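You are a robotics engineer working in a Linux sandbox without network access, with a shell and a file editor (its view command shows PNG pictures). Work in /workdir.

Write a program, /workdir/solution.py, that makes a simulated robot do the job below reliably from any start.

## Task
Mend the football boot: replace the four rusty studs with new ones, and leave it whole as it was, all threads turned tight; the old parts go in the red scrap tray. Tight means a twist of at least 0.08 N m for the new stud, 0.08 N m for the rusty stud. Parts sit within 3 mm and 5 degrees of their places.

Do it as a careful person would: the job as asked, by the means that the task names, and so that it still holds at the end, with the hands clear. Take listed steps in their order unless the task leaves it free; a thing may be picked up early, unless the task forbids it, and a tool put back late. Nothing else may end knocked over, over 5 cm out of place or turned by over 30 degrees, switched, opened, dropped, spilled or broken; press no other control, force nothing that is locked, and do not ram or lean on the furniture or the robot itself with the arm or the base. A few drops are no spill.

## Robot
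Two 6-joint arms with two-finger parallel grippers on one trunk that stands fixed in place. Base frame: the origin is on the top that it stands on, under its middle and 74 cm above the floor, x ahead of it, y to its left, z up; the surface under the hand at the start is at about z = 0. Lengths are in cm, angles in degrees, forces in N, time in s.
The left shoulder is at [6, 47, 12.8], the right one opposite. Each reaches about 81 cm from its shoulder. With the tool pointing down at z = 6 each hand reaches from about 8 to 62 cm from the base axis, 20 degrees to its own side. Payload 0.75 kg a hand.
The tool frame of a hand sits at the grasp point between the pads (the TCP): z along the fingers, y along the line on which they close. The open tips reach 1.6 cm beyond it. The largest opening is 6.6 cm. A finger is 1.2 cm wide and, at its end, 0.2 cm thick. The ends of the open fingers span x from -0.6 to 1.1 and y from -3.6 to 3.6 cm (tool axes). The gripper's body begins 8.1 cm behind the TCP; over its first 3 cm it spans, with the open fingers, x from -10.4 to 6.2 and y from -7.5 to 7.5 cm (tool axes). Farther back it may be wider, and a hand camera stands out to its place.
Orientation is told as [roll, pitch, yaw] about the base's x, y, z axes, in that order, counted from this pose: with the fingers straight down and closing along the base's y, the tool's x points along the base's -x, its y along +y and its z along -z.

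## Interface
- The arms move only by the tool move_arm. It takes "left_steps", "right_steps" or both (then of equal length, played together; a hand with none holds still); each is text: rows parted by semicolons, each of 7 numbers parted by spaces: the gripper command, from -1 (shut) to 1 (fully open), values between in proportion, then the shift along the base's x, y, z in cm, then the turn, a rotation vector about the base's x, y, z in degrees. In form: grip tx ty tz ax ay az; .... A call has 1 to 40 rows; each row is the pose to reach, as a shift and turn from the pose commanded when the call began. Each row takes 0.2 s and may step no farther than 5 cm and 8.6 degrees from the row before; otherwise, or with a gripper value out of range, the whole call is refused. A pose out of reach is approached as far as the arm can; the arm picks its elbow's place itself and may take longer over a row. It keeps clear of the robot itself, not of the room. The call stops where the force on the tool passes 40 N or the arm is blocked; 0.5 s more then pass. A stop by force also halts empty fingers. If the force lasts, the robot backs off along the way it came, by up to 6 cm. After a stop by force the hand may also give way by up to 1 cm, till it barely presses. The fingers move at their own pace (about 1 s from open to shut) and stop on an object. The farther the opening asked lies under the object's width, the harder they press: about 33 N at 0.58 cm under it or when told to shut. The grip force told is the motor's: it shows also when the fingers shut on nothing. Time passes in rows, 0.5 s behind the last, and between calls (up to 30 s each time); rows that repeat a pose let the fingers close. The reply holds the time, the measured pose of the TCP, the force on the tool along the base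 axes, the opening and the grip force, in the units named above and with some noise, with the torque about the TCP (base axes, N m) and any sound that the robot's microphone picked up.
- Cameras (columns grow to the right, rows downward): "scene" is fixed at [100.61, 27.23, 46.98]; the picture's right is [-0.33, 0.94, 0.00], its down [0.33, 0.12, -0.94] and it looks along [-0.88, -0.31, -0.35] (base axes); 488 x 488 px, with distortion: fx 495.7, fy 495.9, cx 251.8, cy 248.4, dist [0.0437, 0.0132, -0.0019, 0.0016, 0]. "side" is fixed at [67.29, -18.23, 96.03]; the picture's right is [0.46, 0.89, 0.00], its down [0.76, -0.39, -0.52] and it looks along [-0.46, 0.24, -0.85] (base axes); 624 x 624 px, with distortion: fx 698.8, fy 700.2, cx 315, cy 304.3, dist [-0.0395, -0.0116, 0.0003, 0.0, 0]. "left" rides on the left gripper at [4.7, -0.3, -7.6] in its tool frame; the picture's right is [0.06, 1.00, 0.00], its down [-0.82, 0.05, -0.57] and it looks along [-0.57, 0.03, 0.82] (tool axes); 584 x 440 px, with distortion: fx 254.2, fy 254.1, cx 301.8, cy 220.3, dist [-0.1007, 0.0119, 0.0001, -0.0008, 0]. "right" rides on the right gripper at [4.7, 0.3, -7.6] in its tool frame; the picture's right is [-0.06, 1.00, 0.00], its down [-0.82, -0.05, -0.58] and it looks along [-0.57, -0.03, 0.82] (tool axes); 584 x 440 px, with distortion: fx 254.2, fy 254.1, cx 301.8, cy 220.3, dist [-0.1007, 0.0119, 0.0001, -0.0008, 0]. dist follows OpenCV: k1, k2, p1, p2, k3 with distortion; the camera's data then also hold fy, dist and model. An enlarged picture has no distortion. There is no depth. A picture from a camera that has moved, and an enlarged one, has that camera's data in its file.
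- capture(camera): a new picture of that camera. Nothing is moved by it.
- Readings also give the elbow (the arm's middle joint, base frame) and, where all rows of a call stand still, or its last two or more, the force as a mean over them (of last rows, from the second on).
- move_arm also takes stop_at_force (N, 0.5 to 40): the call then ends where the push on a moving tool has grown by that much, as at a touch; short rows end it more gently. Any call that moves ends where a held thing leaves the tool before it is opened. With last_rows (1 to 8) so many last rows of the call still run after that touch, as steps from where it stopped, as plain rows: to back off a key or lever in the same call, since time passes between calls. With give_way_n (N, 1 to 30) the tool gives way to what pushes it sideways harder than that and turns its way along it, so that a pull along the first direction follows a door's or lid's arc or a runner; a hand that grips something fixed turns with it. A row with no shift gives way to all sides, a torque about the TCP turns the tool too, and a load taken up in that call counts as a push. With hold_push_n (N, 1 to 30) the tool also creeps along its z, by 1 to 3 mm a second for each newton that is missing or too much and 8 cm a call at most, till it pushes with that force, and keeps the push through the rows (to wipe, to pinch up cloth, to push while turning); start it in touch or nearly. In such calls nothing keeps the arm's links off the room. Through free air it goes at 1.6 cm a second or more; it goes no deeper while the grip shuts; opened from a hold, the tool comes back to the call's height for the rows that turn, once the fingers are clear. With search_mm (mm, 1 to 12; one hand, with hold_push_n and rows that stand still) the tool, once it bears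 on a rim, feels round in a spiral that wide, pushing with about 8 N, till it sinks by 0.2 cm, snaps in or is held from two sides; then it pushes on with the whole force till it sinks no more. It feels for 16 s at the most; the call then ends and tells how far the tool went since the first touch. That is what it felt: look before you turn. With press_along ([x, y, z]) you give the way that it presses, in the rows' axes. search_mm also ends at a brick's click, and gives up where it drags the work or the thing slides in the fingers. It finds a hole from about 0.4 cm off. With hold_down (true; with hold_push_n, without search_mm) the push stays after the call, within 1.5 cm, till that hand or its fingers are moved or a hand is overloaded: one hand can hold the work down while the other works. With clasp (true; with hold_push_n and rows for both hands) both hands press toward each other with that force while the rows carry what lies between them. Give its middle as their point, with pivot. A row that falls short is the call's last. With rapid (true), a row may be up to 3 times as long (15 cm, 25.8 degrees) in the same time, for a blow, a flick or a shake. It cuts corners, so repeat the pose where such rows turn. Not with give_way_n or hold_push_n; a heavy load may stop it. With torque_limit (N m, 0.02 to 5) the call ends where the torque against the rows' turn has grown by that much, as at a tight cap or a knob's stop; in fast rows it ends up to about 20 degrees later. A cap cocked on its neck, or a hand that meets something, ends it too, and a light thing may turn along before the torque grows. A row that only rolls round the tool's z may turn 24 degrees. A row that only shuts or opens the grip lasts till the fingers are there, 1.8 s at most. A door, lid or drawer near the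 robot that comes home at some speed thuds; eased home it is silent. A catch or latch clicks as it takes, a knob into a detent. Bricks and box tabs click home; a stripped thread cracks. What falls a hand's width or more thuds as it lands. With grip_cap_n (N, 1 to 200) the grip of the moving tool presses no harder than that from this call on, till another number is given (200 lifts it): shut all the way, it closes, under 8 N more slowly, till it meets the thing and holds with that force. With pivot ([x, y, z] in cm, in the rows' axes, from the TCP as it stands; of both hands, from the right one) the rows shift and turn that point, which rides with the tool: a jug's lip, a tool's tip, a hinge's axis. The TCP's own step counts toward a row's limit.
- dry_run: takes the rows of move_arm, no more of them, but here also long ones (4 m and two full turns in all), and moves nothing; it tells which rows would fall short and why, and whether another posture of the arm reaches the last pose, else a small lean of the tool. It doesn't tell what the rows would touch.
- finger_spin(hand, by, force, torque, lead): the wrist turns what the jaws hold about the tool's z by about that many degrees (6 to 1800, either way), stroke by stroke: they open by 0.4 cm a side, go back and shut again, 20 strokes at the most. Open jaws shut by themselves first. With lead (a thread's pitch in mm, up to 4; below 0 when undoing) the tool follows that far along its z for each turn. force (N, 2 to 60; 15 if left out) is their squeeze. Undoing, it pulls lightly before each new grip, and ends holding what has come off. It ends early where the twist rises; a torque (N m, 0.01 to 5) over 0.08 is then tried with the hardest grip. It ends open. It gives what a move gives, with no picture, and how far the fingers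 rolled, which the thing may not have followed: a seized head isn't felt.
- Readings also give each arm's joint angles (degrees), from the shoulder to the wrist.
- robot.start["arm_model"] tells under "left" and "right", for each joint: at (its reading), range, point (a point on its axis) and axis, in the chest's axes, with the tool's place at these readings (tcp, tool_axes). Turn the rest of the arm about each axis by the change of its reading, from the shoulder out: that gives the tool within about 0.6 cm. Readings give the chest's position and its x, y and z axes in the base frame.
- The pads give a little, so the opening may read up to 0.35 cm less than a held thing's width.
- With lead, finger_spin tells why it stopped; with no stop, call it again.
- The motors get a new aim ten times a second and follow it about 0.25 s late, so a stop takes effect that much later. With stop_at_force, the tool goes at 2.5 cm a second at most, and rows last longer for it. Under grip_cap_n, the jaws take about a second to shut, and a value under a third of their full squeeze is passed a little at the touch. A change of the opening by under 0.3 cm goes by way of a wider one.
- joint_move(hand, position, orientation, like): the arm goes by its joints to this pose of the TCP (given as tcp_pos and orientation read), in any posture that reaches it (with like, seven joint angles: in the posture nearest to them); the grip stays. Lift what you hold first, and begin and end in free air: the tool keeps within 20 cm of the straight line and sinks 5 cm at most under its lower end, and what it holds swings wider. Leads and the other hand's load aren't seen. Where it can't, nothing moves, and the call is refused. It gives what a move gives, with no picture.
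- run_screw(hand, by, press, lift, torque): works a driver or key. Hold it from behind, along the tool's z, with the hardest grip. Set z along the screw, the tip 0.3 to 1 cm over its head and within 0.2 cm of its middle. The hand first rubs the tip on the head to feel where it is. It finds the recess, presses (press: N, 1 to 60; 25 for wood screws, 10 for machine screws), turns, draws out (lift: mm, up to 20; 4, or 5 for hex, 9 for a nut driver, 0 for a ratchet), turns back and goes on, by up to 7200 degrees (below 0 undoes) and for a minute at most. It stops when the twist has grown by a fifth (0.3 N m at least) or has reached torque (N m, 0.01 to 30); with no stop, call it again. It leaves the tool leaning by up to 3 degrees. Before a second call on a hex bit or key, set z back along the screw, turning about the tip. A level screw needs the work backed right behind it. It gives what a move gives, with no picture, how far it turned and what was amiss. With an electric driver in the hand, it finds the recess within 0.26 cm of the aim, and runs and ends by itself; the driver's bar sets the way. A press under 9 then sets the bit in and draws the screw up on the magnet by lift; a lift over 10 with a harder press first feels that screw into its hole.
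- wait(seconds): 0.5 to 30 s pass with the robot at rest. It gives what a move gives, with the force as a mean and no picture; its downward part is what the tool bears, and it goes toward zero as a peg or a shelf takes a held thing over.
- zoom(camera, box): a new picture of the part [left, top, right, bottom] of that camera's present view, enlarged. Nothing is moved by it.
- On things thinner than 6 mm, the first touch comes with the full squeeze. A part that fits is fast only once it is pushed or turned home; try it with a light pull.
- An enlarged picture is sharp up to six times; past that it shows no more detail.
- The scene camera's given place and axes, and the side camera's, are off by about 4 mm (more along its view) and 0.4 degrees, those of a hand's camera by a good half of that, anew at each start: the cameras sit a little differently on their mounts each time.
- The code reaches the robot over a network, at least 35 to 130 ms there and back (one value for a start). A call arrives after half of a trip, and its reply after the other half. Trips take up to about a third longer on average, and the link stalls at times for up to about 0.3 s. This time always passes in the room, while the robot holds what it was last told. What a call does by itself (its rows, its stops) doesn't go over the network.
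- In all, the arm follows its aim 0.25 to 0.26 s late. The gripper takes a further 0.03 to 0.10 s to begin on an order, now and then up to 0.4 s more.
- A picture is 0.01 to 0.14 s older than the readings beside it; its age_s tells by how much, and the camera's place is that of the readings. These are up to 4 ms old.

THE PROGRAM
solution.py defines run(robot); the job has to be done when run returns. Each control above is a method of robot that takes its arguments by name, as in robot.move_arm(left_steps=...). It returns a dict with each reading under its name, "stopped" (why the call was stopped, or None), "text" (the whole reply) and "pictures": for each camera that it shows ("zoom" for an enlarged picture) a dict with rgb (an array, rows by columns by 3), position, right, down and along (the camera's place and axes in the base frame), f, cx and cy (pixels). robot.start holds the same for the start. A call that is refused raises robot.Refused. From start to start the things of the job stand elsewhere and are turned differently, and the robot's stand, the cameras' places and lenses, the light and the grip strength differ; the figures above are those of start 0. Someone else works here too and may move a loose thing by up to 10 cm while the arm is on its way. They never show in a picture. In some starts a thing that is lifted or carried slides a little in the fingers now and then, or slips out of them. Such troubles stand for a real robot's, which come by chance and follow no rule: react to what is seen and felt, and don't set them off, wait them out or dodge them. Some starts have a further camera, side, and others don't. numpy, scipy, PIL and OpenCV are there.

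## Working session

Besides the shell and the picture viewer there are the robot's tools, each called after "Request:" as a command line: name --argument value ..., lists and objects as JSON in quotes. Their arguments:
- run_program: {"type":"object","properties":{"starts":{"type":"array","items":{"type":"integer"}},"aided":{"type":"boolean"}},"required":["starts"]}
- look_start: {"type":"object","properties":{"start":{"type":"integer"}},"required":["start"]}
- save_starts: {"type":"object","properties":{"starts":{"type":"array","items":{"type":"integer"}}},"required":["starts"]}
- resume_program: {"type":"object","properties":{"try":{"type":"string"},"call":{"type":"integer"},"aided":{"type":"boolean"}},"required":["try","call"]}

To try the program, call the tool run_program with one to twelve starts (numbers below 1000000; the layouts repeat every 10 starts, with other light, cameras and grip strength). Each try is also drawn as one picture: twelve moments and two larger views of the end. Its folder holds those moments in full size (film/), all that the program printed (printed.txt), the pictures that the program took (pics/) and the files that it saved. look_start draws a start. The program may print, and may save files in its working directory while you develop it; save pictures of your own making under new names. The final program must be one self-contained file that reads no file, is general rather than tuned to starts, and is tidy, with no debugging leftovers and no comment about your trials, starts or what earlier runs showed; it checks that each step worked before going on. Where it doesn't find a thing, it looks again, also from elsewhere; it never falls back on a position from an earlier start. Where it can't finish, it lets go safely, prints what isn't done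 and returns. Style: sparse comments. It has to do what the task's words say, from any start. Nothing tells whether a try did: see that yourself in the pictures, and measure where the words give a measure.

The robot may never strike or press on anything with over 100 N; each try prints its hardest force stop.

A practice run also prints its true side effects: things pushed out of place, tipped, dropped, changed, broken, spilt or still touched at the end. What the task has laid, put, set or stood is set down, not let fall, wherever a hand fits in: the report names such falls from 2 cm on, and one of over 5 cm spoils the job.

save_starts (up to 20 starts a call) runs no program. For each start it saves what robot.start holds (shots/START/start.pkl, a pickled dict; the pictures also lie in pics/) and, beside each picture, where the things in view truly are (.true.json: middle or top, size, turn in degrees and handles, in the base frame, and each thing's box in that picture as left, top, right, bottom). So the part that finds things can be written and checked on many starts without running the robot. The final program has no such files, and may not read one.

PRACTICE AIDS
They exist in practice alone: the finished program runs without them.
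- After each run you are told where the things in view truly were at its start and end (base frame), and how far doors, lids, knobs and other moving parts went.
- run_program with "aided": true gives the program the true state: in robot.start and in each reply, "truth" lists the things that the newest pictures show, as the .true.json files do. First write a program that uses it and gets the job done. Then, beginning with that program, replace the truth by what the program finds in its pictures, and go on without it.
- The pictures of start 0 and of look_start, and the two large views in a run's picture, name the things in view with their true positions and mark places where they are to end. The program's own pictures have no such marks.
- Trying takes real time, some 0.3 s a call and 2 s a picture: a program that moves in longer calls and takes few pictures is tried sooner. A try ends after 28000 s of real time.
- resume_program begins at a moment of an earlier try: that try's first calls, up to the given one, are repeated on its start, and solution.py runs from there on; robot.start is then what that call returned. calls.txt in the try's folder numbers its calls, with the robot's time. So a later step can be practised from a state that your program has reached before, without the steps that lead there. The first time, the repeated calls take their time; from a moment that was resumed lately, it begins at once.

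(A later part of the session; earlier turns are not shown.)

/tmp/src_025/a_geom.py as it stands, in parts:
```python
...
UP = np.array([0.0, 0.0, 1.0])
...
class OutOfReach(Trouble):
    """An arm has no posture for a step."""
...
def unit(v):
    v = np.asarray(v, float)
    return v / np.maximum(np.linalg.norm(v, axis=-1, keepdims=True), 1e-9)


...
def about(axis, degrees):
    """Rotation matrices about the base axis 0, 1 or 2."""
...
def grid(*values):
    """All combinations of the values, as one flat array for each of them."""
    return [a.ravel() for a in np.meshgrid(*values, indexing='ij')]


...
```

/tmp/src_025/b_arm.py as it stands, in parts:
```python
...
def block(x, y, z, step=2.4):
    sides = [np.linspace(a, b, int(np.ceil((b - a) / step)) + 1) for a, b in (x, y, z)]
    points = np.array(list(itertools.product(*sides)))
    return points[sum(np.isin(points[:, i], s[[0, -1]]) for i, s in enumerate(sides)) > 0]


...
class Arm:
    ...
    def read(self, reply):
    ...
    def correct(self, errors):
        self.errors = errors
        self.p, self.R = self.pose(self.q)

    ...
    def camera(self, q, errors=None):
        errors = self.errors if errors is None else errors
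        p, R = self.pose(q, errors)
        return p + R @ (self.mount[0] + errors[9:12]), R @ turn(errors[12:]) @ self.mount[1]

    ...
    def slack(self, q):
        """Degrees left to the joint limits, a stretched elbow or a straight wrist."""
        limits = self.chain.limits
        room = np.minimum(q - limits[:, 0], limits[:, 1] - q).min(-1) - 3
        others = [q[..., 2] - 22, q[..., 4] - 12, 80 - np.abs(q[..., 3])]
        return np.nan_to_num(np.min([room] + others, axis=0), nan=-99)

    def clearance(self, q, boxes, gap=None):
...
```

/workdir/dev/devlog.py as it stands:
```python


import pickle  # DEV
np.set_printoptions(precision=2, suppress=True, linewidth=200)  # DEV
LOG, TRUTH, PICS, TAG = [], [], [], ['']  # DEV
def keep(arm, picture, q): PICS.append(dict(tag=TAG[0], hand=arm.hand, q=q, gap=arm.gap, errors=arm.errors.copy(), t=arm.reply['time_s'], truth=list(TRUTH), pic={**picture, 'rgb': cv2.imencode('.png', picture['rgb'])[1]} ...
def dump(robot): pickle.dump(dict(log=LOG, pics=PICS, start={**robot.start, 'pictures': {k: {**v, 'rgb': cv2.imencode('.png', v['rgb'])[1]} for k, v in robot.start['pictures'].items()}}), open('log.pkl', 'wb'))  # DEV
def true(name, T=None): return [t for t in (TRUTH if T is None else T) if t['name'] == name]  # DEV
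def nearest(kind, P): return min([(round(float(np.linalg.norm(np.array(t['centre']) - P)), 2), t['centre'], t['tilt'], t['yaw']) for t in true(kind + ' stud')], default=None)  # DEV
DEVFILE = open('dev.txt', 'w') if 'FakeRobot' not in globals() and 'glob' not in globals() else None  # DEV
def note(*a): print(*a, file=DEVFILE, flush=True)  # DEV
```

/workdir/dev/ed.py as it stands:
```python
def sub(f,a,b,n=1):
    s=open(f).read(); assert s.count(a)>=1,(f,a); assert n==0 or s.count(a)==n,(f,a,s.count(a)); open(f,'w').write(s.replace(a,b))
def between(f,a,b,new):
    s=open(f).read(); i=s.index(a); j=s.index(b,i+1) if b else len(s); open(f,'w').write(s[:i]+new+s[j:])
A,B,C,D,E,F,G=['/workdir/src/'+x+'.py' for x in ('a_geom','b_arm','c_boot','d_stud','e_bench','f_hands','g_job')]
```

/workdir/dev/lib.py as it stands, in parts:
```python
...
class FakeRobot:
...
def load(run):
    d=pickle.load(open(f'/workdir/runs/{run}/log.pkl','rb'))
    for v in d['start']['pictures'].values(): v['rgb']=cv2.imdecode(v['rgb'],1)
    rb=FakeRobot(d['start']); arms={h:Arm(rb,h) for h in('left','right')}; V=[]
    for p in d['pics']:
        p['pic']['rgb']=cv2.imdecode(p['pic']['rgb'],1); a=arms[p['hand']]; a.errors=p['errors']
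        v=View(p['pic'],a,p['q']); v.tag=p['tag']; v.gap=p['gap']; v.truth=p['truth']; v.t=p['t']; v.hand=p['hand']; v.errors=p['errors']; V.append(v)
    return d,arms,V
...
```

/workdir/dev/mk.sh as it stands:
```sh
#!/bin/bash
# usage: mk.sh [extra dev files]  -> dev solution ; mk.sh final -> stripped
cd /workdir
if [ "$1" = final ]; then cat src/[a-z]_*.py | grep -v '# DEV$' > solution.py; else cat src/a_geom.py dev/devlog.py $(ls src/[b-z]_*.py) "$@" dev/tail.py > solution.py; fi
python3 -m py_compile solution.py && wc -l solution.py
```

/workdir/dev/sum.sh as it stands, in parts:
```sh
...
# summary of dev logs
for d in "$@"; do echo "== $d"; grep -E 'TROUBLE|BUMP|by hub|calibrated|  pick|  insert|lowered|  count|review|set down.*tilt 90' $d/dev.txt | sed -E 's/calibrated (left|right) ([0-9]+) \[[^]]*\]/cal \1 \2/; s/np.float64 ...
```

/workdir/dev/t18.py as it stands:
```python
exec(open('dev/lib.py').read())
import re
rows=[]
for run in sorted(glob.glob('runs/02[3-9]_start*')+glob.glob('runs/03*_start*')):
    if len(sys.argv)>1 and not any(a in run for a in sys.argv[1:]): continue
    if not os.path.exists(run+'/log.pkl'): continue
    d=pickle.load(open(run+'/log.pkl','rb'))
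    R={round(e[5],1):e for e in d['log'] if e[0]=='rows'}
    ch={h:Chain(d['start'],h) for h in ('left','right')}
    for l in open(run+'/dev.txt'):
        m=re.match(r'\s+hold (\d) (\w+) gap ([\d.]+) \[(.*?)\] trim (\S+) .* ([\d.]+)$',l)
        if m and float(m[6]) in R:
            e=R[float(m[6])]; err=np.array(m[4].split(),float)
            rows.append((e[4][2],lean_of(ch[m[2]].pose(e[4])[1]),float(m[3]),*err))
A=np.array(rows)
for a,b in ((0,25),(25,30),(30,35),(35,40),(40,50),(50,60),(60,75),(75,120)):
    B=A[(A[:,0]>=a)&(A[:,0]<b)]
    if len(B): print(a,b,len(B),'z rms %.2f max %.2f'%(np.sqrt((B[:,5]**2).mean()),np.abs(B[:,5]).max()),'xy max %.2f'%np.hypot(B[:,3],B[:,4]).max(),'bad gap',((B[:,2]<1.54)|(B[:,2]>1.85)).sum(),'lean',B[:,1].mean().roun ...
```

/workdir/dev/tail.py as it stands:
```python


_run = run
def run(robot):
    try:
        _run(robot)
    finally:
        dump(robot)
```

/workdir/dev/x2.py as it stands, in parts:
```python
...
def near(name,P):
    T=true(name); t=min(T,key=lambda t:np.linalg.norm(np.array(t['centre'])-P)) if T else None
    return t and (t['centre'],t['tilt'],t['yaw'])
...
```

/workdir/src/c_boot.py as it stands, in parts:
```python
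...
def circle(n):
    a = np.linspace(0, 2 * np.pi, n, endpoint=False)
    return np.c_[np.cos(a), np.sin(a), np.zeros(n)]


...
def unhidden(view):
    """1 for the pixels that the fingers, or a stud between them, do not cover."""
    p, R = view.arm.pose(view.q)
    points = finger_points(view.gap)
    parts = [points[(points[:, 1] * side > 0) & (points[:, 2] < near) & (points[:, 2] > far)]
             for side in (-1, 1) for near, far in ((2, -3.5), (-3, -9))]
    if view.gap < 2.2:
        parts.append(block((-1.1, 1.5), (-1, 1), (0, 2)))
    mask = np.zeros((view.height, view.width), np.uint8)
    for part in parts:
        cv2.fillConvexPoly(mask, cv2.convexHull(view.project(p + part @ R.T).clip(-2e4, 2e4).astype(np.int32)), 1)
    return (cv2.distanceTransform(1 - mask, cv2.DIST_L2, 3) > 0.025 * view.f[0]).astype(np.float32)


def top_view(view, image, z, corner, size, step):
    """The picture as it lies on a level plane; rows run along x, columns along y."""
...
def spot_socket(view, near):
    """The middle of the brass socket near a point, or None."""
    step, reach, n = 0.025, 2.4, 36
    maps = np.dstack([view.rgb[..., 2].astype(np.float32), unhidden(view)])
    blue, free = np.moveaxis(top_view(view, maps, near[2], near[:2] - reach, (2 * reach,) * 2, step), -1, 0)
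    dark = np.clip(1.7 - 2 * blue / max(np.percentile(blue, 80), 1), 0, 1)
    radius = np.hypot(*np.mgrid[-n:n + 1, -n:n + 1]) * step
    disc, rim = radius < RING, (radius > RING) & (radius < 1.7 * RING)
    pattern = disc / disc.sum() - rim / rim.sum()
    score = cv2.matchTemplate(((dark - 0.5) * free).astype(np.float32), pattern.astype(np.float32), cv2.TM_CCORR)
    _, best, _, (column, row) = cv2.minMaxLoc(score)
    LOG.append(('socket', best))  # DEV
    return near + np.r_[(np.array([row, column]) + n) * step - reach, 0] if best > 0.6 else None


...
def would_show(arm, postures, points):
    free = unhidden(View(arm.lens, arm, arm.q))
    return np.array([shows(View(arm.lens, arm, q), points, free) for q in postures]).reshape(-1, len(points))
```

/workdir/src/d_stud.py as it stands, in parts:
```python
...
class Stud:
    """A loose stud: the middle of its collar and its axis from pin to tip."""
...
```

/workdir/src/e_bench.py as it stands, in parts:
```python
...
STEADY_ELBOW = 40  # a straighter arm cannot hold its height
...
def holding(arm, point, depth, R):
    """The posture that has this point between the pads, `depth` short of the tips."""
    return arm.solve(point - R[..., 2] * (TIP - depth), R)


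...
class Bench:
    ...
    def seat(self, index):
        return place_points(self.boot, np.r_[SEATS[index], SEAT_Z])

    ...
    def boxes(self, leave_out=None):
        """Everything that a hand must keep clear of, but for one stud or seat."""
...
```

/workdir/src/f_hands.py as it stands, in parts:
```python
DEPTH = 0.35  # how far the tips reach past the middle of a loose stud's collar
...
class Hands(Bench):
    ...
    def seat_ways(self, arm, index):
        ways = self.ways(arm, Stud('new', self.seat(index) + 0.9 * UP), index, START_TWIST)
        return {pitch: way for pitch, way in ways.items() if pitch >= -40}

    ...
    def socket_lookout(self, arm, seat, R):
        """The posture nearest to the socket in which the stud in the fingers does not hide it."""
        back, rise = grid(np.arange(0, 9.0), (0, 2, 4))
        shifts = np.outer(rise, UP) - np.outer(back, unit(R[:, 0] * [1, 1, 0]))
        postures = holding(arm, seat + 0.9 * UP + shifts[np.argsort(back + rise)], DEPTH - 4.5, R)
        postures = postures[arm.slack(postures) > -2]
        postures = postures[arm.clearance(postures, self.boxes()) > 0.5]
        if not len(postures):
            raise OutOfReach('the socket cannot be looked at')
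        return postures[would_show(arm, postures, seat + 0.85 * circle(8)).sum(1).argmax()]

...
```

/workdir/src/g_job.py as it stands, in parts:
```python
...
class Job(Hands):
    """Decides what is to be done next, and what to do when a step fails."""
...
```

View /workdir/v/m.png

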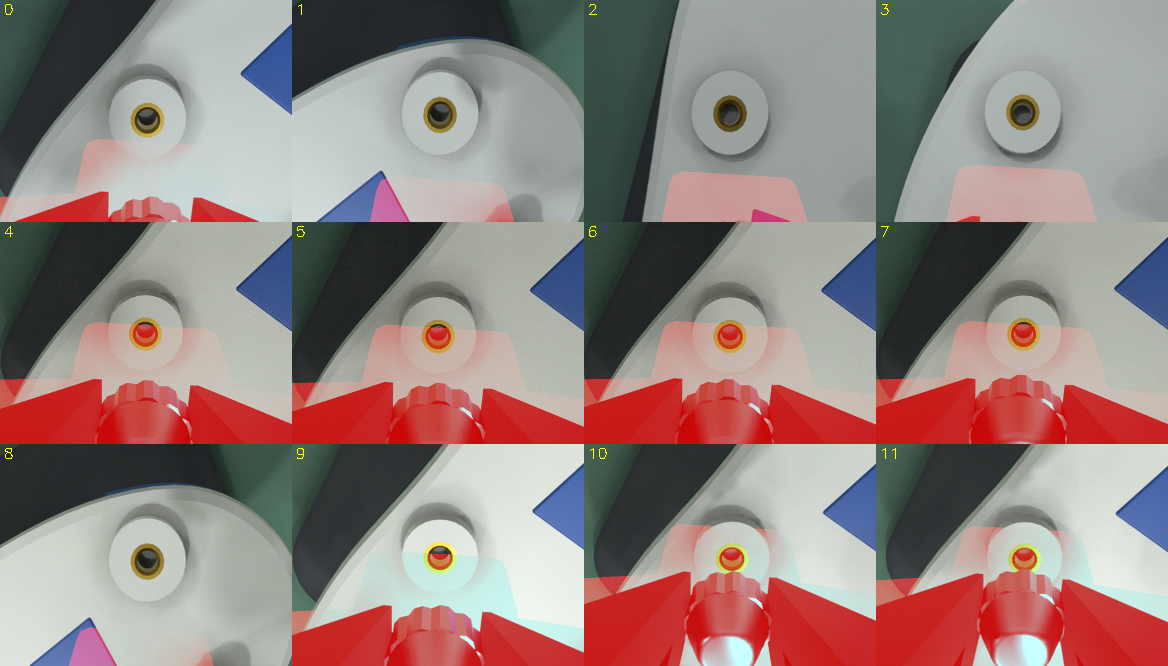

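```bash
cd /workdir; python3 - <<'EOF'
exec(open('dev/ed.py').read())
sub(C,"block((-1.1, 1.5), (-1, 1), (0, 2))","block((-1.1, 1.1), (-1, 1), (0, 2))")
between(C,"    maps = np.dstack([view.rgb[..., 2]","    dark = np.clip(1.7","    blue = top_view(view, view.rgb[..., 2].astype(np.float32), near[2], near[:2] - reach, (2 * reach,) * 2, step)\n")
sub(C,"cv2.matchTemplate(((dark - 0.5) * free).astype(np.float32), pattern","cv2.matchTemplate(dark.astype(np.float32), pattern")
between(F,"        back, rise = grid(np.arange(0, 9.0)","        postures = postures[arm.clearance(postures, self.boxes()) > 0.5]","""        back, rise, tip = grid(np.arange(0, 7.0), (0, 2), (0, -10, 10, -20, 20))
        order = np.argsort(back + rise + np.abs(tip) / 4)
        shifts = np.outer(rise, UP) - np.outer(back, unit(R[:, 0] * [1, 1, 0]))
        postures = holding(arm, seat + 0.9 * UP - 4.5 * R[:, 2] + shifts, DEPTH, R @ about(1, tip))[order]
        postures = postures[(arm.slack(postures) > 0) & (postures[:, 2] > STEADY_ELBOW - 10)]
""")
EOF
cat > dev/state.py <<'EOF'
exec(open('/workdir/dev/lib.py').read())
import time
def restore(run,t):
    d=pickle.load(open(f'/workdir/runs/{run}/log.pkl','rb'))
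    for v in d['start']['pictures'].values(): v['rgb']=cv2.imdecode(v['rgb'],1)
    J=Job(FakeRobot(d['start'])); e=min((e for e in d['log'] if e[0]=='state'),key=lambda e:abs(e[1]-t))
    _,_,J.boot,J.board,J.tray,J.states,studs,arms=e[:8]; H={a.hand:a for a in J.arms}
    for a,(err,q,w) in zip(J.arms,arms): a.q=q; a.correct(err); a.white=w; a.gap=a.gap_asked=3.2
    for k,c,ax,p,by in studs: s=Stud(k,c,ax); s.promise=p; s.seen_by=H.get(by); J.studs.append(s)
    return J
EOF
cat > dev/t20.py <<'EOF'
exec(open('dev/state.py').read())
for run in ('026_start34','026_start37'):
  J=restore(run,800)
  for a in J.arms:
    a.gap=1.62; a.gap_asked=0
    for i in (0,2,3,5):
      o=[]
      for p,w in sorted(J.seat_ways(a,i).items()):
            try:
                q=J.socket_lookout(a,J.seat(i),w.R); n=would_show(a,[q],J.seat(i)+.85*circle(8)).sum(); st=unit(a.camera(q)[0]-J.seat(i))[2]
                o.append('%d'%p+('' if n==8 and st>.55 else '(%d %.2f)'%(n,st)))
            except Trouble as t: o.append('%d(X)'%p)
      print(a.hand,i,' '.join(o))
EOF
python3 dev/t20.py; grep -h 'set down' runs/026_start3{4,8}/dev.txt | grep -E 'right' | cut -c1-150
```

```text
left 0 -40 -35 -30 -25 -20 -15 -10 -5 0 5 10 15 20 25 30 35 40 45 50 55 60 65 70
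left 2 -40 -35 -30 -25 -20 -15 -10 -5 0 5 10 15 20 25 30 35 40 45 50 55 60 65 70
left 3 -40 -35 -30 -25 -20 -15 -10 10 15 20 25 30 35 40 45 50 55 60
left 5 -40 -35 -30 -25 -20 20 25 30 35 40 45
right 0 -40 -35 40 45 50 55 60 65 70
right 2 -40 -35 -30 -25 -20 -15 -10 10 15 20 25 30 35 40 45 50 55 60 65 70
right 3 -40 -35 -30 -25 -20 -15 20 25 30 35 40 45 50 55 60 65
right 5 -40 -35 -30 -25 -20 -15 -10 -5 5 10 15 20 25 30 35 40 45 50(5 0.85) 55 60 65 70
left 0 -40 -35 -30 -25 -20 -15 -10 -5 0 5 10 15 20 25 30 35 40 45 50 55 60 65
left 2 -40 -35 -30 -25 -20 -15 -10 -5 5 10 15 20 25 30 35 40 45 50 55
left 3 -40 -35 -30 -25 -20 -15 15 20 25 30 35 40 45 50 55 60 65
left 5 -40 -35 -30 -25 25 30 35 40 45
right 0 -40(8 0.55) -35 -30 -25 -20 25 30 35 40 45 50 55 60
right 2 -40(8 0.55) -35 -30 -25 -20 -15 -10 -5 0 5 10 15 20 25 30 35 40 45 50 55 60 65(X)
right 3 -40(8 0.55) -35 -30 -25 -20 -15 -10 -5 0 5 10 15 20 25 30 35 40 45 50 55 60 65 70(X)
right 5 -40(8 0.55) -35 -30 -25 -20 -15 -10 -5 0 5 10 15 20 25 30 35 40 45 50 55 60 65 70
  set down right [ 39.87 -27.5    1.3 ] tilt 0 lean 0 [-0.01  0.02 -0.1 ] 1.63 235.9
  set down right [ 39.73 -24.7    1.3 ] tilt 0 lean 0 [ 0.07  0.02 -0.13] 1.63 363.1
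  set down right [ 40.32 -30.59   1.3 ] tilt 0 lean 0 [-0.01  0.02 -0.23] 1.63 514.8
  set down right [ 40.18 -22.21   1.3 ] tilt 0 lean 0 [ 0.03  0.01 -0.18] 1.63 607.4
  set down right [ 35.92 -29.67   1.3 ] tilt 0 lean 0 [0.05 0.   0.02] 1.61 259.6
  set down right [ 34.98 -27.03   1.3 ] tilt 0 lean 0 [-0.02 -0.03  0.09] 1.61 354.4
  set down right [ 37.15 -32.61   1.3 ] tilt 0 lean 0 [-0.   -0.02  0.36] 1.61 441.6
  set down right [ 34.35 -24.69   1.3 ] tilt 0 lean 0 [-0.01  0.01 -0.02] 1.63 536.9
```

```bash
cd /workdir; python3 - <<'EOF'
exec(open('dev/ed.py').read())
sub(F,'''        postures = postures[arm.clearance(postures, self.boxes()) > 0.5]
        if not len(postures):
            raise OutOfReach('the socket cannot be looked at')
''','''        postures = np.vstack([postures[arm.clearance(postures, self.boxes()) > 0.5],
                              holding(arm, seat + 0.9 * UP, DEPTH - 3.5, R)])
''')
EOF
dev/mk.sh
```

```text
1682 solution.py
```

Request:
run_program --starts '[54,47,49,46,40,42,43,64]' --aided true

```text
start 54: the program ran to its end; ended at 1305 s after 1041 calls; force stops 0; side effects: none; picture: runs/027_start54/film.png
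truly, at the start (base frame, cm): new stud middle [43.9, 28.6, 1.1], turned 97.0 degrees; new stud middle [39.3, 14.8, 15.1], turned -90.0 degrees; new stud middle [42.7, 19.5, 0.9], turned -151.0 degrees; new stud middle [26.4, 28.6, 0.9], turned 91.0 degrees; new stud middle [34.0, -3.2, 15.1], turned -90.0 degrees; new stud middle [48.5, 24.6, 1.1], turned -2.0 degrees; rusty stud middle [34.7, 14.8, 14.9], turned -90.0 degrees; rusty stud middle [33.8, 2.4, 14.9], turned -90.0 degrees; rusty stud middle [40.5, 2.4, 14.9], turned -90.0 degrees; rusty stud middle [39.9, -3.2, 14.9], turned -90.0 degrees; scrap top [39.9, -25.2, 0.4], turned -87.0 degrees; football boot middle [37.0, 4.3, 7.3], turned -90.0 degrees; red scrap tray middle [39.9, -25.2, 1.2], turned -87.0 degrees; stud board middle [36.0, 32.8, 0.9], turned -90.0 degrees
truly, at the end (base frame, cm): new stud middle [40.3, 2.4, 15.1], turned -121.0 degrees; new stud middle [39.3, 14.8, 15.1], turned -91.0 degrees; new stud middle [39.6, -3.2, 15.1], turned 42.0 degrees; new stud middle [34.7, 14.9, 15.1], turned -2.0 degrees; new stud middle [33.7, -3.1, 15.1], turned -91.0 degrees; new stud middle [33.6, 2.5, 15.1], turned 175.0 degrees; rusty stud middle [39.9, -26.8, 1.3], turned -113.0 degrees; rusty stud middle [39.9, -23.7, 1.2], turned -85.0 degrees; rusty stud middle [39.9, -29.2, 1.3], turned -43.0 degrees; rusty stud middle [39.8, -20.7, 1.3], turned 166.0 degrees; scrap top [40.1, -25.1, 0.4], turned -87.0 degrees; stud board middle [36.0, 32.8, 0.9], turned -90.0 degrees; red scrap tray middle [40.1, -25.1, 1.2], turned -87.0 degrees
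The boot is mended.

start 47: the program ran to its end; ended at 1037 s after 803 calls; force stops 0; side effects: none; picture: runs/027_start47/film.png
truly, at the start (base frame, cm): new stud middle [42.9, 35.4, 1.1], turned 155.0 degrees; new stud middle [34.3, 9.8, 15.1], turned -90.0 degrees; new stud middle [35.2, 41.8, 1.1], turned -53.0 degrees; new stud middle [40.5, 16.9, 1.1], turned 142.0 degrees; new stud middle [29.0, -8.2, 15.1], turned -90.0 degrees; new stud middle [45.4, 8.7, 1.1], turned 70.0 degrees; rusty stud middle [29.7, 9.8, 14.9], turned -90.0 degrees; rusty stud middle [28.8, -2.6, 14.9], turned -90.0 degrees; rusty stud middle [35.5, -2.6, 14.9], turned -90.0 degrees; rusty stud middle [34.9, -8.2, 14.9], turned -90.0 degrees; scrap top [32.0, -33.3, 0.4], turned -112.0 degrees; football boot middle [32.0, -0.7, 7.3], turned -90.0 degrees; stud board middle [31.0, 27.8, 0.9], turned -90.0 degrees; red scrap tray middle [32.0, -33.3, 1.2], turned -112.0 degrees
truly, at the end (base frame, cm): new stud middle [29.7, 9.8, 15.1], turned 32.0 degrees; new stud middle [34.3, 9.8, 15.1], turned -90.0 degrees; new stud middle [28.8, -2.6, 15.1], turned 139.0 degrees; new stud middle [34.9, -8.2, 15.1], turned 155.0 degrees; new stud middle [29.0, -8.2, 15.1], turned -90.0 degrees; new stud middle [35.5, -2.6, 15.1], turned 82.0 degrees; rusty stud middle [31.6, -34.5, 1.3], turned -153.0 degrees; rusty stud middle [32.7, -31.9, 1.3], turned -76.0 degrees; rusty stud middle [30.6, -37.0, 1.3], turned -46.0 degrees; rusty stud middle [34.0, -29.3, 1.3], turned -42.0 degrees; scrap top [32.2, -33.2, 0.4], turned -112.0 degrees; red scrap tray middle [32.2, -33.2, 1.2], turned -112.0 degrees; stud board middle [31.0, 27.8, 0.9], turned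 -90.0 degrees
The boot is mended.

start 49: the program ran to its end; ended at 1097 s after 846 calls; force stops 0; side effects: none; picture: runs/027_start49/film.png
truly, at the start (base frame, cm): new stud middle [41.8, 13.3, 1.1], turned -18.0 degrees; new stud middle [34.4, 9.8, 15.1], turned -90.0 degrees; new stud middle [40.2, 36.8, 1.1], turned -66.0 degrees; new stud middle [42.7, 24.6, 1.1], turned 176.0 degrees; new stud middle [29.0, -8.2, 15.1], turned -90.0 degrees; new stud middle [20.2, 24.5, 1.1], turned -167.0 degrees; rusty stud middle [29.8, 9.8, 14.9], turned -90.0 degrees; rusty stud middle [28.8, -2.6, 14.9], turned -90.0 degrees; rusty stud middle [35.5, -2.6, 14.9], turned -90.0 degrees; rusty stud middle [34.9, -8.2, 14.9], turned -90.0 degrees; scrap top [36.2, -24.4, 0.4], turned -89.0 degrees; football boot middle [32.0, -0.7, 7.3], turned -90.0 degrees; red scrap tray middle [36.2, -24.4, 1.2], turned -89.0 degrees; stud board middle [31.0, 27.8, 0.9], turned -90.0 degrees
truly, at the end (base frame, cm): new stud middle [35.0, -8.1, 15.1], turned -5.0 degrees; new stud middle [34.4, 9.9, 15.1], turned -90.0 degrees; new stud middle [29.8, 9.8, 15.1], turned 176.0 degrees; new stud middle [35.6, -2.5, 15.1], turned -113.0 degrees; new stud middle [29.1, -8.2, 15.1], turned -90.0 degrees; new stud middle [28.9, -2.6, 15.1], turned 70.0 degrees; rusty stud middle [36.4, -25.5, 1.3], turned -107.0 degrees; rusty stud middle [36.3, -22.8, 1.3], turned -153.0 degrees; rusty stud middle [36.7, -28.3, 1.3], turned -17.0 degrees; rusty stud middle [36.4, -19.6, 1.3], turned 148.0 degrees; scrap top [36.5, -24.1, 0.4], turned -89.0 degrees; stud board middle [31.0, 27.8, 0.9], turned -90.0 degrees; red scrap tray middle [36.5, -24.1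, 1.2], turned -89.0 degrees
The boot is mended.

start 46: the program ran to its end; ended at 1356 s after 1033 calls; force stops 0; side effects: none; picture: runs/027_start46/film.png
truly, at the start (base frame, cm): new stud middle [36.9, 33.8, 2.0], turned 152.0 degrees; new stud middle [34.3, 9.8, 15.1], turned -90.0 degrees; new stud middle [41.5, 22.9, 1.1], turned 146.0 degrees; new stud middle [43.1, 12.8, 1.1], turned 65.0 degrees; new stud middle [29.0, -8.2, 15.1], turned -90.0 degrees; new stud middle [41.9, 4.8, 1.1], turned -105.0 degrees; rusty stud middle [29.7, 9.8, 14.9], turned -90.0 degrees; rusty stud middle [28.8, -2.6, 14.9], turned -90.0 degrees; rusty stud middle [35.5, -2.6, 14.9], turned -90.0 degrees; rusty stud middle [34.9, -8.2, 14.9], turned -90.0 degrees; scrap top [29.8, -32.0, 0.4], turned -84.0 degrees; football boot middle [32.0, -0.7, 7.3], turned -90.0 degrees; stud board middle [31.0, 27.8, 0.9], turned -90.0 degrees; red scrap tray middle [29.8, -32.0, 1.2], turned -84.0 degrees
truly, at the end (base frame, cm): new stud middle [29.7, 9.9, 15.1], turned -1.0 degrees; new stud middle [34.3, 9.9, 15.1], turned -90.0 degrees; new stud middle [28.9, -2.5, 15.1], turned 7.0 degrees; new stud middle [35.0, -8.1, 15.1], turned 10.0 degrees; new stud middle [29.1, -8.1, 15.1], turned -90.0 degrees; new stud middle [35.6, -2.5, 15.1], turned -123.0 degrees; rusty stud middle [30.1, -33.6, 1.3], turned -135.0 degrees; rusty stud middle [29.9, -31.2, 1.2], turned -68.0 degrees; rusty stud middle [30.6, -36.1, 1.3], turned -15.0 degrees; rusty stud middle [29.7, -28.0, 1.3], turned 165.0 degrees; scrap top [30.0, -32.2, 0.4], turned -85.0 degrees; red scrap tray middle [30.0, -32.2, 1.2], turned -85.0 degrees; stud board middle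 [31.0, 27.8, 0.9], turned -90.0 degrees
Set a new stud into an empty socket. Not yet: a new stud lies where the fingers cannot take it.
Set a new stud into an empty socket. Not yet: the stud does not find the socket.
The boot is mended.

start 40: the program ran to its end; ended at 1037 s after 792 calls; force stops 0; side effects: none; picture: runs/027_start40/film.png
truly, at the start (base frame, cm): new stud middle [20.9, 24.9, 1.1], turned 39.0 degrees; new stud middle [34.4, 9.8, 15.1], turned -90.0 degrees; new stud middle [38.3, 25.2, 1.1], turned -61.0 degrees; new stud middle [37.7, 16.6, 1.1], turned -144.0 degrees; new stud middle [29.0, -8.2, 15.1], turned -90.0 degrees; new stud middle [40.6, 32.3, 1.1], turned 68.0 degrees; rusty stud middle [29.8, 9.8, 14.9], turned -90.0 degrees; rusty stud middle [28.8, -2.6, 14.9], turned -90.0 degrees; rusty stud middle [35.5, -2.6, 14.9], turned -90.0 degrees; rusty stud middle [34.9, -8.2, 14.9], turned -90.0 degrees; scrap top [29.2, -26.3, 0.4], turned -83.0 degrees; football boot middle [32.0, -0.7, 7.3], turned -90.0 degrees; stud board middle [31.0, 27.8, 0.9], turned -90.0 degrees; red scrap tray middle [29.2, -26.3, 1.2], turned -83.0 degrees
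truly, at the end (base frame, cm): new stud middle [28.8, -2.6, 15.1], turned -101.0 degrees; new stud middle [34.3, 9.8, 15.1], turned -90.0 degrees; new stud middle [35.5, -2.6, 15.1], turned -61.0 degrees; new stud middle [34.9, -8.2, 15.1], turned -143.0 degrees; new stud middle [29.0, -8.2, 15.1], turned -90.0 degrees; new stud middle [29.7, 9.8, 15.1], turned -40.0 degrees; rusty stud middle [29.7, -27.6, 1.3], turned -120.0 degrees; rusty stud middle [29.4, -24.8, 1.3], turned 13.0 degrees; rusty stud middle [30.0, -30.3, 1.3], turned -15.0 degrees; rusty stud middle [29.0, -22.1, 1.3], turned 180.0 degrees; scrap top [29.2, -26.3, 0.4], turned -83.0 degrees; stud board middle [31.0, 27.8, 0.9], turned -90.0 degrees; red scrap tray middle [29.2, -26.3, 1.2], turned -83.0 degrees
The boot is mended.

start 42: the program ran to its end; ended at 1081 s after 840 calls; force stops 0; side effects: none; picture: runs/027_start42/film.png
truly, at the start (base frame, cm): new stud middle [39.2, 30.2, 1.1], turned -96.0 degrees; new stud middle [34.3, 9.8, 15.1], turned -90.0 degrees; new stud middle [44.8, 3.6, 1.1], turned 135.0 degrees; new stud middle [43.1, 24.1, 1.1], turned 146.0 degrees; new stud middle [29.0, -8.2, 15.1], turned -90.0 degrees; new stud middle [35.2, 39.8, 1.1], turned -97.0 degrees; rusty stud middle [29.7, 9.8, 14.9], turned -90.0 degrees; rusty stud middle [28.8, -2.6, 14.9], turned -90.0 degrees; rusty stud middle [35.5, -2.6, 14.9], turned -90.0 degrees; rusty stud middle [34.9, -8.2, 14.9], turned -90.0 degrees; scrap top [28.7, -24.5, 0.4], turned -89.0 degrees; football boot middle [32.0, -0.7, 7.3], turned -90.0 degrees; red scrap tray middle [28.7, -24.5, 1.2], turned -89.0 degrees; stud board middle [31.0, 27.8, 0.9], turned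 -90.0 degrees
truly, at the end (base frame, cm): new stud middle [35.5, -2.6, 15.1], turned 113.0 degrees; new stud middle [34.3, 9.8, 15.1], turned -90.0 degrees; new stud middle [34.9, -8.2, 15.1], turned 71.0 degrees; new stud middle [29.7, 9.8, 15.1], turned 27.0 degrees; new stud middle [29.0, -8.2, 15.1], turned -90.0 degrees; new stud middle [28.8, -2.6, 15.1], turned 6.0 degrees; rusty stud middle [28.9, -25.7, 1.3], turned -47.0 degrees; rusty stud middle [28.8, -22.8, 1.3], turned 174.0 degrees; rusty stud middle [28.9, -28.4, 1.3], turned -15.0 degrees; rusty stud middle [28.6, -20.1, 1.3], turned -31.0 degrees; scrap top [28.9, -24.3, 0.4], turned -89.0 degrees; stud board middle [31.0, 27.8, 0.9], turned -90.0 degrees; red scrap tray middle [28.9, -24.3, 1.2], turned -89.0 degrees
The boot is mended.

start 43: the program ran to its end; ended at 1125 s after 838 calls; force stops 0; side effects: none; picture: runs/027_start43/film.png
truly, at the start (base frame, cm): new stud middle [39.2, 40.7, 1.1], turned -119.0 degrees; new stud middle [34.4, 9.8, 15.1], turned -90.0 degrees; new stud middle [35.5, 17.2, 1.1], turned 30.0 degrees; new stud middle [39.0, 18.4, 1.1], turned -176.0 degrees; new stud middle [29.0, -8.2, 15.1], turned -90.0 degrees; new stud middle [44.3, -6.2, 1.1], turned -15.0 degrees; rusty stud middle [29.8, 9.8, 14.9], turned -90.0 degrees; rusty stud middle [28.8, -2.6, 14.9], turned -90.0 degrees; rusty stud middle [35.5, -2.6, 14.9], turned -90.0 degrees; rusty stud middle [34.9, -8.2, 14.9], turned -90.0 degrees; scrap top [28.4, -26.9, 0.4], turned -79.0 degrees; football boot middle [32.0, -0.7, 7.3], turned -90.0 degrees; stud board middle [31.0, 27.8, 0.9], turned -90.0 degrees; red scrap tray middle [28.4, -26.9, 1.2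], turned -79.0 degrees
truly, at the end (base frame, cm): new stud middle [29.8, 9.9, 15.1], turned 118.0 degrees; new stud middle [34.4, 9.9, 15.1], turned -89.0 degrees; new stud middle [35.6, -2.5, 15.1], turned -34.0 degrees; new stud middle [28.9, -2.5, 15.1], turned 148.0 degrees; new stud middle [29.2, -8.1, 15.1], turned -89.0 degrees; new stud middle [35.1, -8.1, 15.1], turned -61.0 degrees; rusty stud middle [28.9, -28.1, 1.3], turned -124.0 degrees; rusty stud middle [28.3, -25.4, 1.3], turned 13.0 degrees; rusty stud middle [29.4, -30.6, 1.3], turned -1.0 degrees; rusty stud middle [27.8, -22.5, 1.3], turned -180.0 degrees; scrap top [28.6, -26.8, 0.4], turned -79.0 degrees; stud board middle [31.0, 27.8, 0.9], turned -90.0 degrees; red scrap tray middle [28.6, -26.8, 1.2], turned -79.0 degrees
The boot is mended.

start 64: the program ran to its end; ended at 1235 s after 960 calls; force stops 0; side effects: none; picture: runs/027_start64/film.png
truly, at the start (base frame, cm): new stud middle [43.9, 28.6, 1.1], turned 97.0 degrees; new stud middle [39.3, 14.8, 15.1], turned -90.0 degrees; new stud middle [42.7, 19.5, 0.9], turned -151.0 degrees; new stud middle [26.4, 28.6, 0.9], turned 91.0 degrees; new stud middle [34.0, -3.2, 15.1], turned -90.0 degrees; new stud middle [48.5, 24.6, 1.1], turned -2.0 degrees; rusty stud middle [34.7, 14.8, 14.9], turned -90.0 degrees; rusty stud middle [33.8, 2.4, 14.9], turned -90.0 degrees; rusty stud middle [40.5, 2.4, 14.9], turned -90.0 degrees; rusty stud middle [39.9, -3.2, 14.9], turned -90.0 degrees; scrap top [39.9, -25.2, 0.4], turned -87.0 degrees; football boot middle [37.0, 4.3, 7.3], turned -90.0 degrees; stud board middle [36.0, 32.8, 0.9], turned -90.0 degrees; red scrap tray middle [39.9,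 -25.2, 1.2], turned -87.0 degrees
truly, at the end (base frame, cm): new stud middle [39.9, -3.2, 15.1], turned 143.0 degrees; new stud middle [39.3, 14.8, 15.1], turned -90.0 degrees; new stud middle [40.5, 2.4, 15.1], turned 150.0 degrees; new stud middle [34.7, 14.8, 15.1], turned -3.0 degrees; new stud middle [34.0, -3.2, 15.1], turned -90.0 degrees; new stud middle [33.8, 2.4, 15.1], turned 176.0 degrees; rusty stud middle [40.2, -26.7, 1.3], turned -116.0 degrees; rusty stud middle [40.0, -23.8, 1.3], turned -107.0 degrees; rusty stud middle [40.2, -29.6, 1.3], turned -44.0 degrees; rusty stud middle [40.0, -20.9, 1.3], turned 166.0 degrees; scrap top [40.2, -25.2, 0.4], turned -87.0 degrees; stud board middle [36.0, 32.8, 0.9], turned -90.0 degrees; red scrap tray middle [40.2, -25.2, 1.2], turned -87.0 degrees
The boot is mended.
```

```bash
cd /workdir; python3 dev/t18.py 027_ 026_; awk '/STEP fit/,0' runs/027_start46/dev.txt | grep -vE 'hold|stroke|twist|seat' | sed -E 's/np.float64//g; s/array//g' | cut -c1-215
```

```text
35 40 1 z rms 0.23 max 0.23 xy max 0.05 bad gap 0 lean 6.9 6.9
40 50 234 z rms 0.12 max 0.48 xy max 0.13 bad gap 3 lean 3.8 8.4
50 60 53 z rms 0.06 max 0.12 xy max 0.13 bad gap 0 lean 1.8 3.6
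60 75 153 z rms 0.07 max 0.21 xy max 0.16 bad gap 0 lean 1.9 3.6
75 120 165 z rms 0.07 max 0.20 xy max 0.14 bad gap 1 lean 2.2 5.4
STEP fit [] 587.1
  inspect left new [40.51  8.86  4.23] tilt 0 0 match 0.00 [(-0.0, 0), (-0.0, 90), (-0.0, 90), (-0.0, 111)] (5.31, [41.9, 4.8, 1.1], 0, -105.0)
  inspect left new [41.08 23.04  0.87] tilt 0 0 match 0.78 [(0.85, 0), (0.61, 111), (0.57, 111), (0.47, 90)] (0.5, [41.5, 22.9, 1.1], 0, 146.0)
  inspect left new [41.55  4.9   1.03] tilt 0 0 match 0.76 [(0.86, 0), (0.72, 111), (0.69, 111), (0.5, 90)] (0.37, [41.9, 4.8, 1.1], 0, -105.0)
  inspect left new [36.49 33.93  1.79] tilt 0 0 match 0.76 [(0.94, 0), (0.77, 111), (0.62, 90), (0.62, 111)] (0.48, [36.9, 33.8, 2.0], 0, 152.0)
  inspect left new [37.84 -1.27  0.68] tilt 111 109 match 0.49 [(0.43, 111), (0.36, 111), (0.36, 90), (0.24, 180)] (7.32, [41.9, 4.8, 1.1], 0, -105.0)
  costs [[0.1, 0.8, 2.0, 3.8], [3.3, 3.4, 3.4, 4.5], [0.9, 1.7, 2.5, 4.3], [99.0, 99.0, 99.0, 99.0]]
  pick left new pitch -5 lean 5 cost 0.4 3.2 shift [0.01 0.   0.  ] match 0.80 (0.49, [41.5, 22.9, 1.1], 0, 146.0)
     gap 1.65 [-0.01 -0.07 -0.04] 33.2
  insert 2 left pitch -5 cost 0.4 elbow 55 shift [0.02 0.   0.  ] 0.73 [31.66 -0.58 -0.05  0.19  0.01  0.25] stud off (([ 0.05,  0.02, -0.03]), 10)
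     lowered 0 0 [-0.07 -0.   -0.04] 1.63 12.3
     pull True 0.01 1.63 [-8.2, 15.4, -25.4] 685.9
STEP finish [2] 688.9
STEP fit [] 770.2
  costs [[3.2, 3.4, 4.7], [0.9, 2.5, 4.4], [99.0, 99.0, 99.0]]
  pick left new pitch 0 lean 0 cost 0.9 3.2 shift [-0.03  0.03  0.  ] match 0.79 (0.51, [36.9, 33.8, 2.0], 0, 152.0)
     gap 1.65 [0.02 0.01 0.03] 32.7
  insert 0 left pitch 0 cost 0.1 elbow 67 shift [0.05 0.1  0.  ] 0.88 [31.64 -0.61 -0.03  0.58  0.35  0.25] stud off (([-0.01, -0.05,  0.03]), 0)
     lowered 0 0 [-0.   -0.04 -0.09] 1.65 14.4
     pull True 0.01 1.65 [-3.1, 2.2, -21.4] 801.0
STEP finish [0] 803.9
STEP fit [] 881.9
  costs [[3.4, 4.3], [99.0, 99.0]]
  pick left new pitch -20 lean 20 cost 2.2 3.2 shift [0.09 0.03 0.  ] match 0.73 (0.3, [41.9, 4.8, 1.1], 0, -105.0)
     gap 1.62 [-0.01  0.1   0.04] 32.8
  insert 3 left pitch -20 cost 1.2 elbow 51 shift [ 0.   -0.02  0.  ] 0.75 [31.65 -0.57 -0.04 -0.17 -0.69 -0.04] stud off (([-0.17,  0.05,  0.21]), 0)
     lowered 0 0 [ 0.12 -0.11  0.16] 1.62 14.4
     pull False 0.72 1.62 [-0.8, 2.1, -4.1] 921.5
     lowered 0.28 0 [ 0.06 -0.05  0.14] 1.62 10.7
     pull False 0.91 1.62 [-1.9, 1.6, -6.1] 931.8
     lowered -0.28 0 [-0.   -0.01  0.15] 1.62 15.6
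     pull True 0.07 1.62 [-5.2, 7.1, -22.9] 944.1
STEP finish [3] 947.0
STEP fit [] 1035.5
  costs [[99]]
TROUBLE a new stud lies where the fingers cannot take it
STEP fit [] 1035.5
  stock [30.65 27.9   1.5 ] [ 29.75 -31.95   6.  ] [('new', ([46.37,  6.39]), (1.3))]
  inspect left new [46.34  6.44  0.47] tilt 0 0 match 0.74 [(0.78, 0), (0.59, 111), (0.51, 111), (0.37, 90)] (0.38, [46.7, 6.4, 0.6], 0, 66.0)
  costs [[5.3]]
  pick left new pitch 25 lean 25 cost 3.2 3.2 shift [-0.01  0.01  0.  ] match 0.80 (0.38, [46.7, 6.4, 0.6], 0, 66.0)
     gap 1.78 [ 0.04 -0.01  0.07] 33.4
  insert 5 left pitch 25 cost 2.2 elbow 54 shift [-0.08  0.    0.  ] 0.90 [31.72 -0.57  0.    0.42  0.27  0.6 ] stud off (([ 0.1 , -0.04, -0.25]), 18)
     lowered 0 0 [ 0.06 -0.04 -0.08] 1.78 10.0
     pull False 0.60 1.78 [0.7, -1.0, -4.9] 1103.5
     lowered 0.28 0 [-0.03 -0.09 -0.32] 1.66 10.5
     pull False 0.80 1.66 [-0.6, 1.8, -5.0] 1123.6
     lowered -0.28 0 [ 0.06 -0.08 -0.33] 1.66 11.1
     pull False 0.93 1.65 [-0.6, 1.7, -5.4] 1136.4
     lowered 0 0.28 [ 0.08 -0.02 -0.34] 1.65 9.8
     pull False 0.48 1.65 [12.1, -16.8, 3.1] 1146.6
     lowered 0 -0.28 [ 0.02 -0.1  -0.31] 1.65 11.6
     pull False 0.52 1.65 [0.5, -0.7, -5.5] 1161.3
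     lowered 0.55 0 [ 0.02  0.05 -0.39] 1.65 14.9
     pull False 0.53 1.65 [0.4, 0.5, -5.2] 1176.0
     lowered -0.55 0 [-0.02 -0.19 -0.62] 1.65 10.6
     pull False 0.63 1.65 [6.0, -8.1, -0.5] 1194.1
TROUBLE the stud does not find the socket
STEP empty_hand ['left'] 1194.1
       refused left [ 55.  41.  34.  16.  85. 150.] [ 24.  53.  41.  -1. 113.  -2.] 1.65
       followed [ 0.1  0.6 -0.4  0.2  0.3  0.2]
  set down left [48.  28.   0.9] tilt 0 lean 25 [-0.01  0.05 -0.39] 1.63 1212.2
STEP fit [] 1215.2
  inspect left new [48.   28.05  0.84] tilt 0 0 match 0.76 [(0.83, 0), (0.64, 111), (0.5, 111), (0.4, 90)] (0.5, [48.4, 27.9, 1.1], 0, -17.0)
  costs [[3.9]]
  pick left new pitch 25 lean 25 cost 1.7 3.2 shift [ 0.02 -0.01  0.  ] match 0.73 (0.48, [48.4, 27.9, 1.1], 0, -17.0)
     gap 1.62 [-0.09 -0.01 -0.04] 33.1
  insert 5 left pitch 25 cost 2.2 elbow 54 shift [-0.08  0.03  0.  ] 0.90 [31.72 -0.57  0.    0.42  0.27  0.6 ] stud off (([ 0.01, -0.06, -0.13]), 1)
     lowered 0 0 [-0.01 -0.05 -0.09] 1.62 16.7
     pull True -0.00 1.62 [3.0, -6.7, -14.5] 1259.2
STEP finish [5] 1262.2
STEP review [] 1342.0
  tray [ 29.75 -31.95   6.  ] 0.99 [ 29.75 -31.95   6.  ] [([30.0, -32.2, 1.2], -85.0)]
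  count 4 [('scrap', ([2.2 , 2.26, 2.34, 2.41]), (140.03000000000003))]
  review ['new', 'new', 'new', 'new', 'new', 'new']
```

```bash
cd /workdir; grep -h '     gap' runs/02[4-7]*/dev.txt | awk '{print $2}' | sort -n | uniq -c | tr '\n' ' '; echo; grep -h '     hold' runs/02[67]*/dev.txt | awk '{print $5}' | sort -n | uniq -c | tr '\n' ' '; echo;  grep -h '  inspect' runs/02[4-7]*/dev.txt | sed -E 's/.*(new|rusty) .*match ([-0-9.]+) .*\] \(([0-9.]+),.*/\1 \2 \3/' | awk '{k=$1" "($3<1.3?"real":"false"); v[k]=v[k]" "$2} END{for(k in v){n=split(v[k],a," "); asort(a); print k,n,a[1],a[2],a[3],"...",a[n-2],a[n-1],a[n]}}'
grep -h 'twist' runs/027_start54/dev.txt | tail -32 | cut -c1-60 | tr '\n' '|' | sed 's/  */ /g'
```

```text
     12 1.6      19 1.61      81 1.62      58 1.63      19 1.64      17 1.65       7 1.66       1 1.68       1 1.78       1 2.05       1 2.11 
      7 1.6      67 1.61     217 1.62     245 1.63      36 1.64      13 1.65      12 1.66       5 1.67       1 1.88       1 1.9       1 2.01       1 2.02 
rusty false 4 -0.45 -0.19 0.20 ... -0.19 0.20 0.66
new false 14 0.00 0.00 0.00 ... 0.76 1.01 1.13
rusty real 55 0.60 0.62 0.62 ... 0.83 0.84 0.84
new real 201 0.64 0.64 0.68 ... 1.04 1.04 1.07
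 stroke 0 q6 -134 twist 0.02 1.62 None| stroke 1 q6 -134 twist 0.01 1.62 None| stroke 2 q6 -134 twist 0.07 1.62 None| stroke 3 q6 -134 twist 0.09 1.62 None| stroke 4 q6 -134 twist 0.06 1.62 None| stroke 5 q6 127 twist -0.16 1.63 stopped in row 5 (left| twist 0.38 q6 126 1.61| twist 0.32 q6 123 1.62| stroke 0 q6 -135 twist 0.03 1.61 None| stroke 1 q6 -134 twist 0.01 1.62 None| stroke 2 q6 -135 twist 0.05 1.62 None| stroke 3 q6 -134 twist 0.01 1.62 None| stroke 4 q6 -134 twist 0.02 1.62 None| stroke 5 q6 120 twist -0.17 1.62 stopped in row 6 (left| twist 0.16 q6 118 1.62| twist 0.22 q6 116 1.62| stroke 0 q6 -134 twist 0.02 1.67 None| stroke 1 q6 -134 twist 0.03 1.67 None| stroke 2 q6 -134 twist 0.02 1.67 None| stroke 3 q6 -134 twist -0.00 1.67 None| stroke 4 q6 -135 twist 0.02 1.66 None| stroke 5 q6 134 twist -0.13 1.66 stopped in row 4 (left| twist 0.23 q6 132 1.66| twist 0.22 q6 130 1.66| stroke 0 q6 134 twist 0.01 1.64 None| stroke 1 q6 134 twist 0.05 1.64 None| stroke 2 q6 134 twist -0.01 1.64 None| stroke 3 q6 134 twist 0.01 1.63 None| stroke 4 q6 134 twist 0.01 1.64 None| stroke 5 q6 -124 twist -0.18 1.63 stopped in row 5 (rig| twist 0.34 q6 -122 1.63| twist 0.34 q6 -120 1.63|
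```

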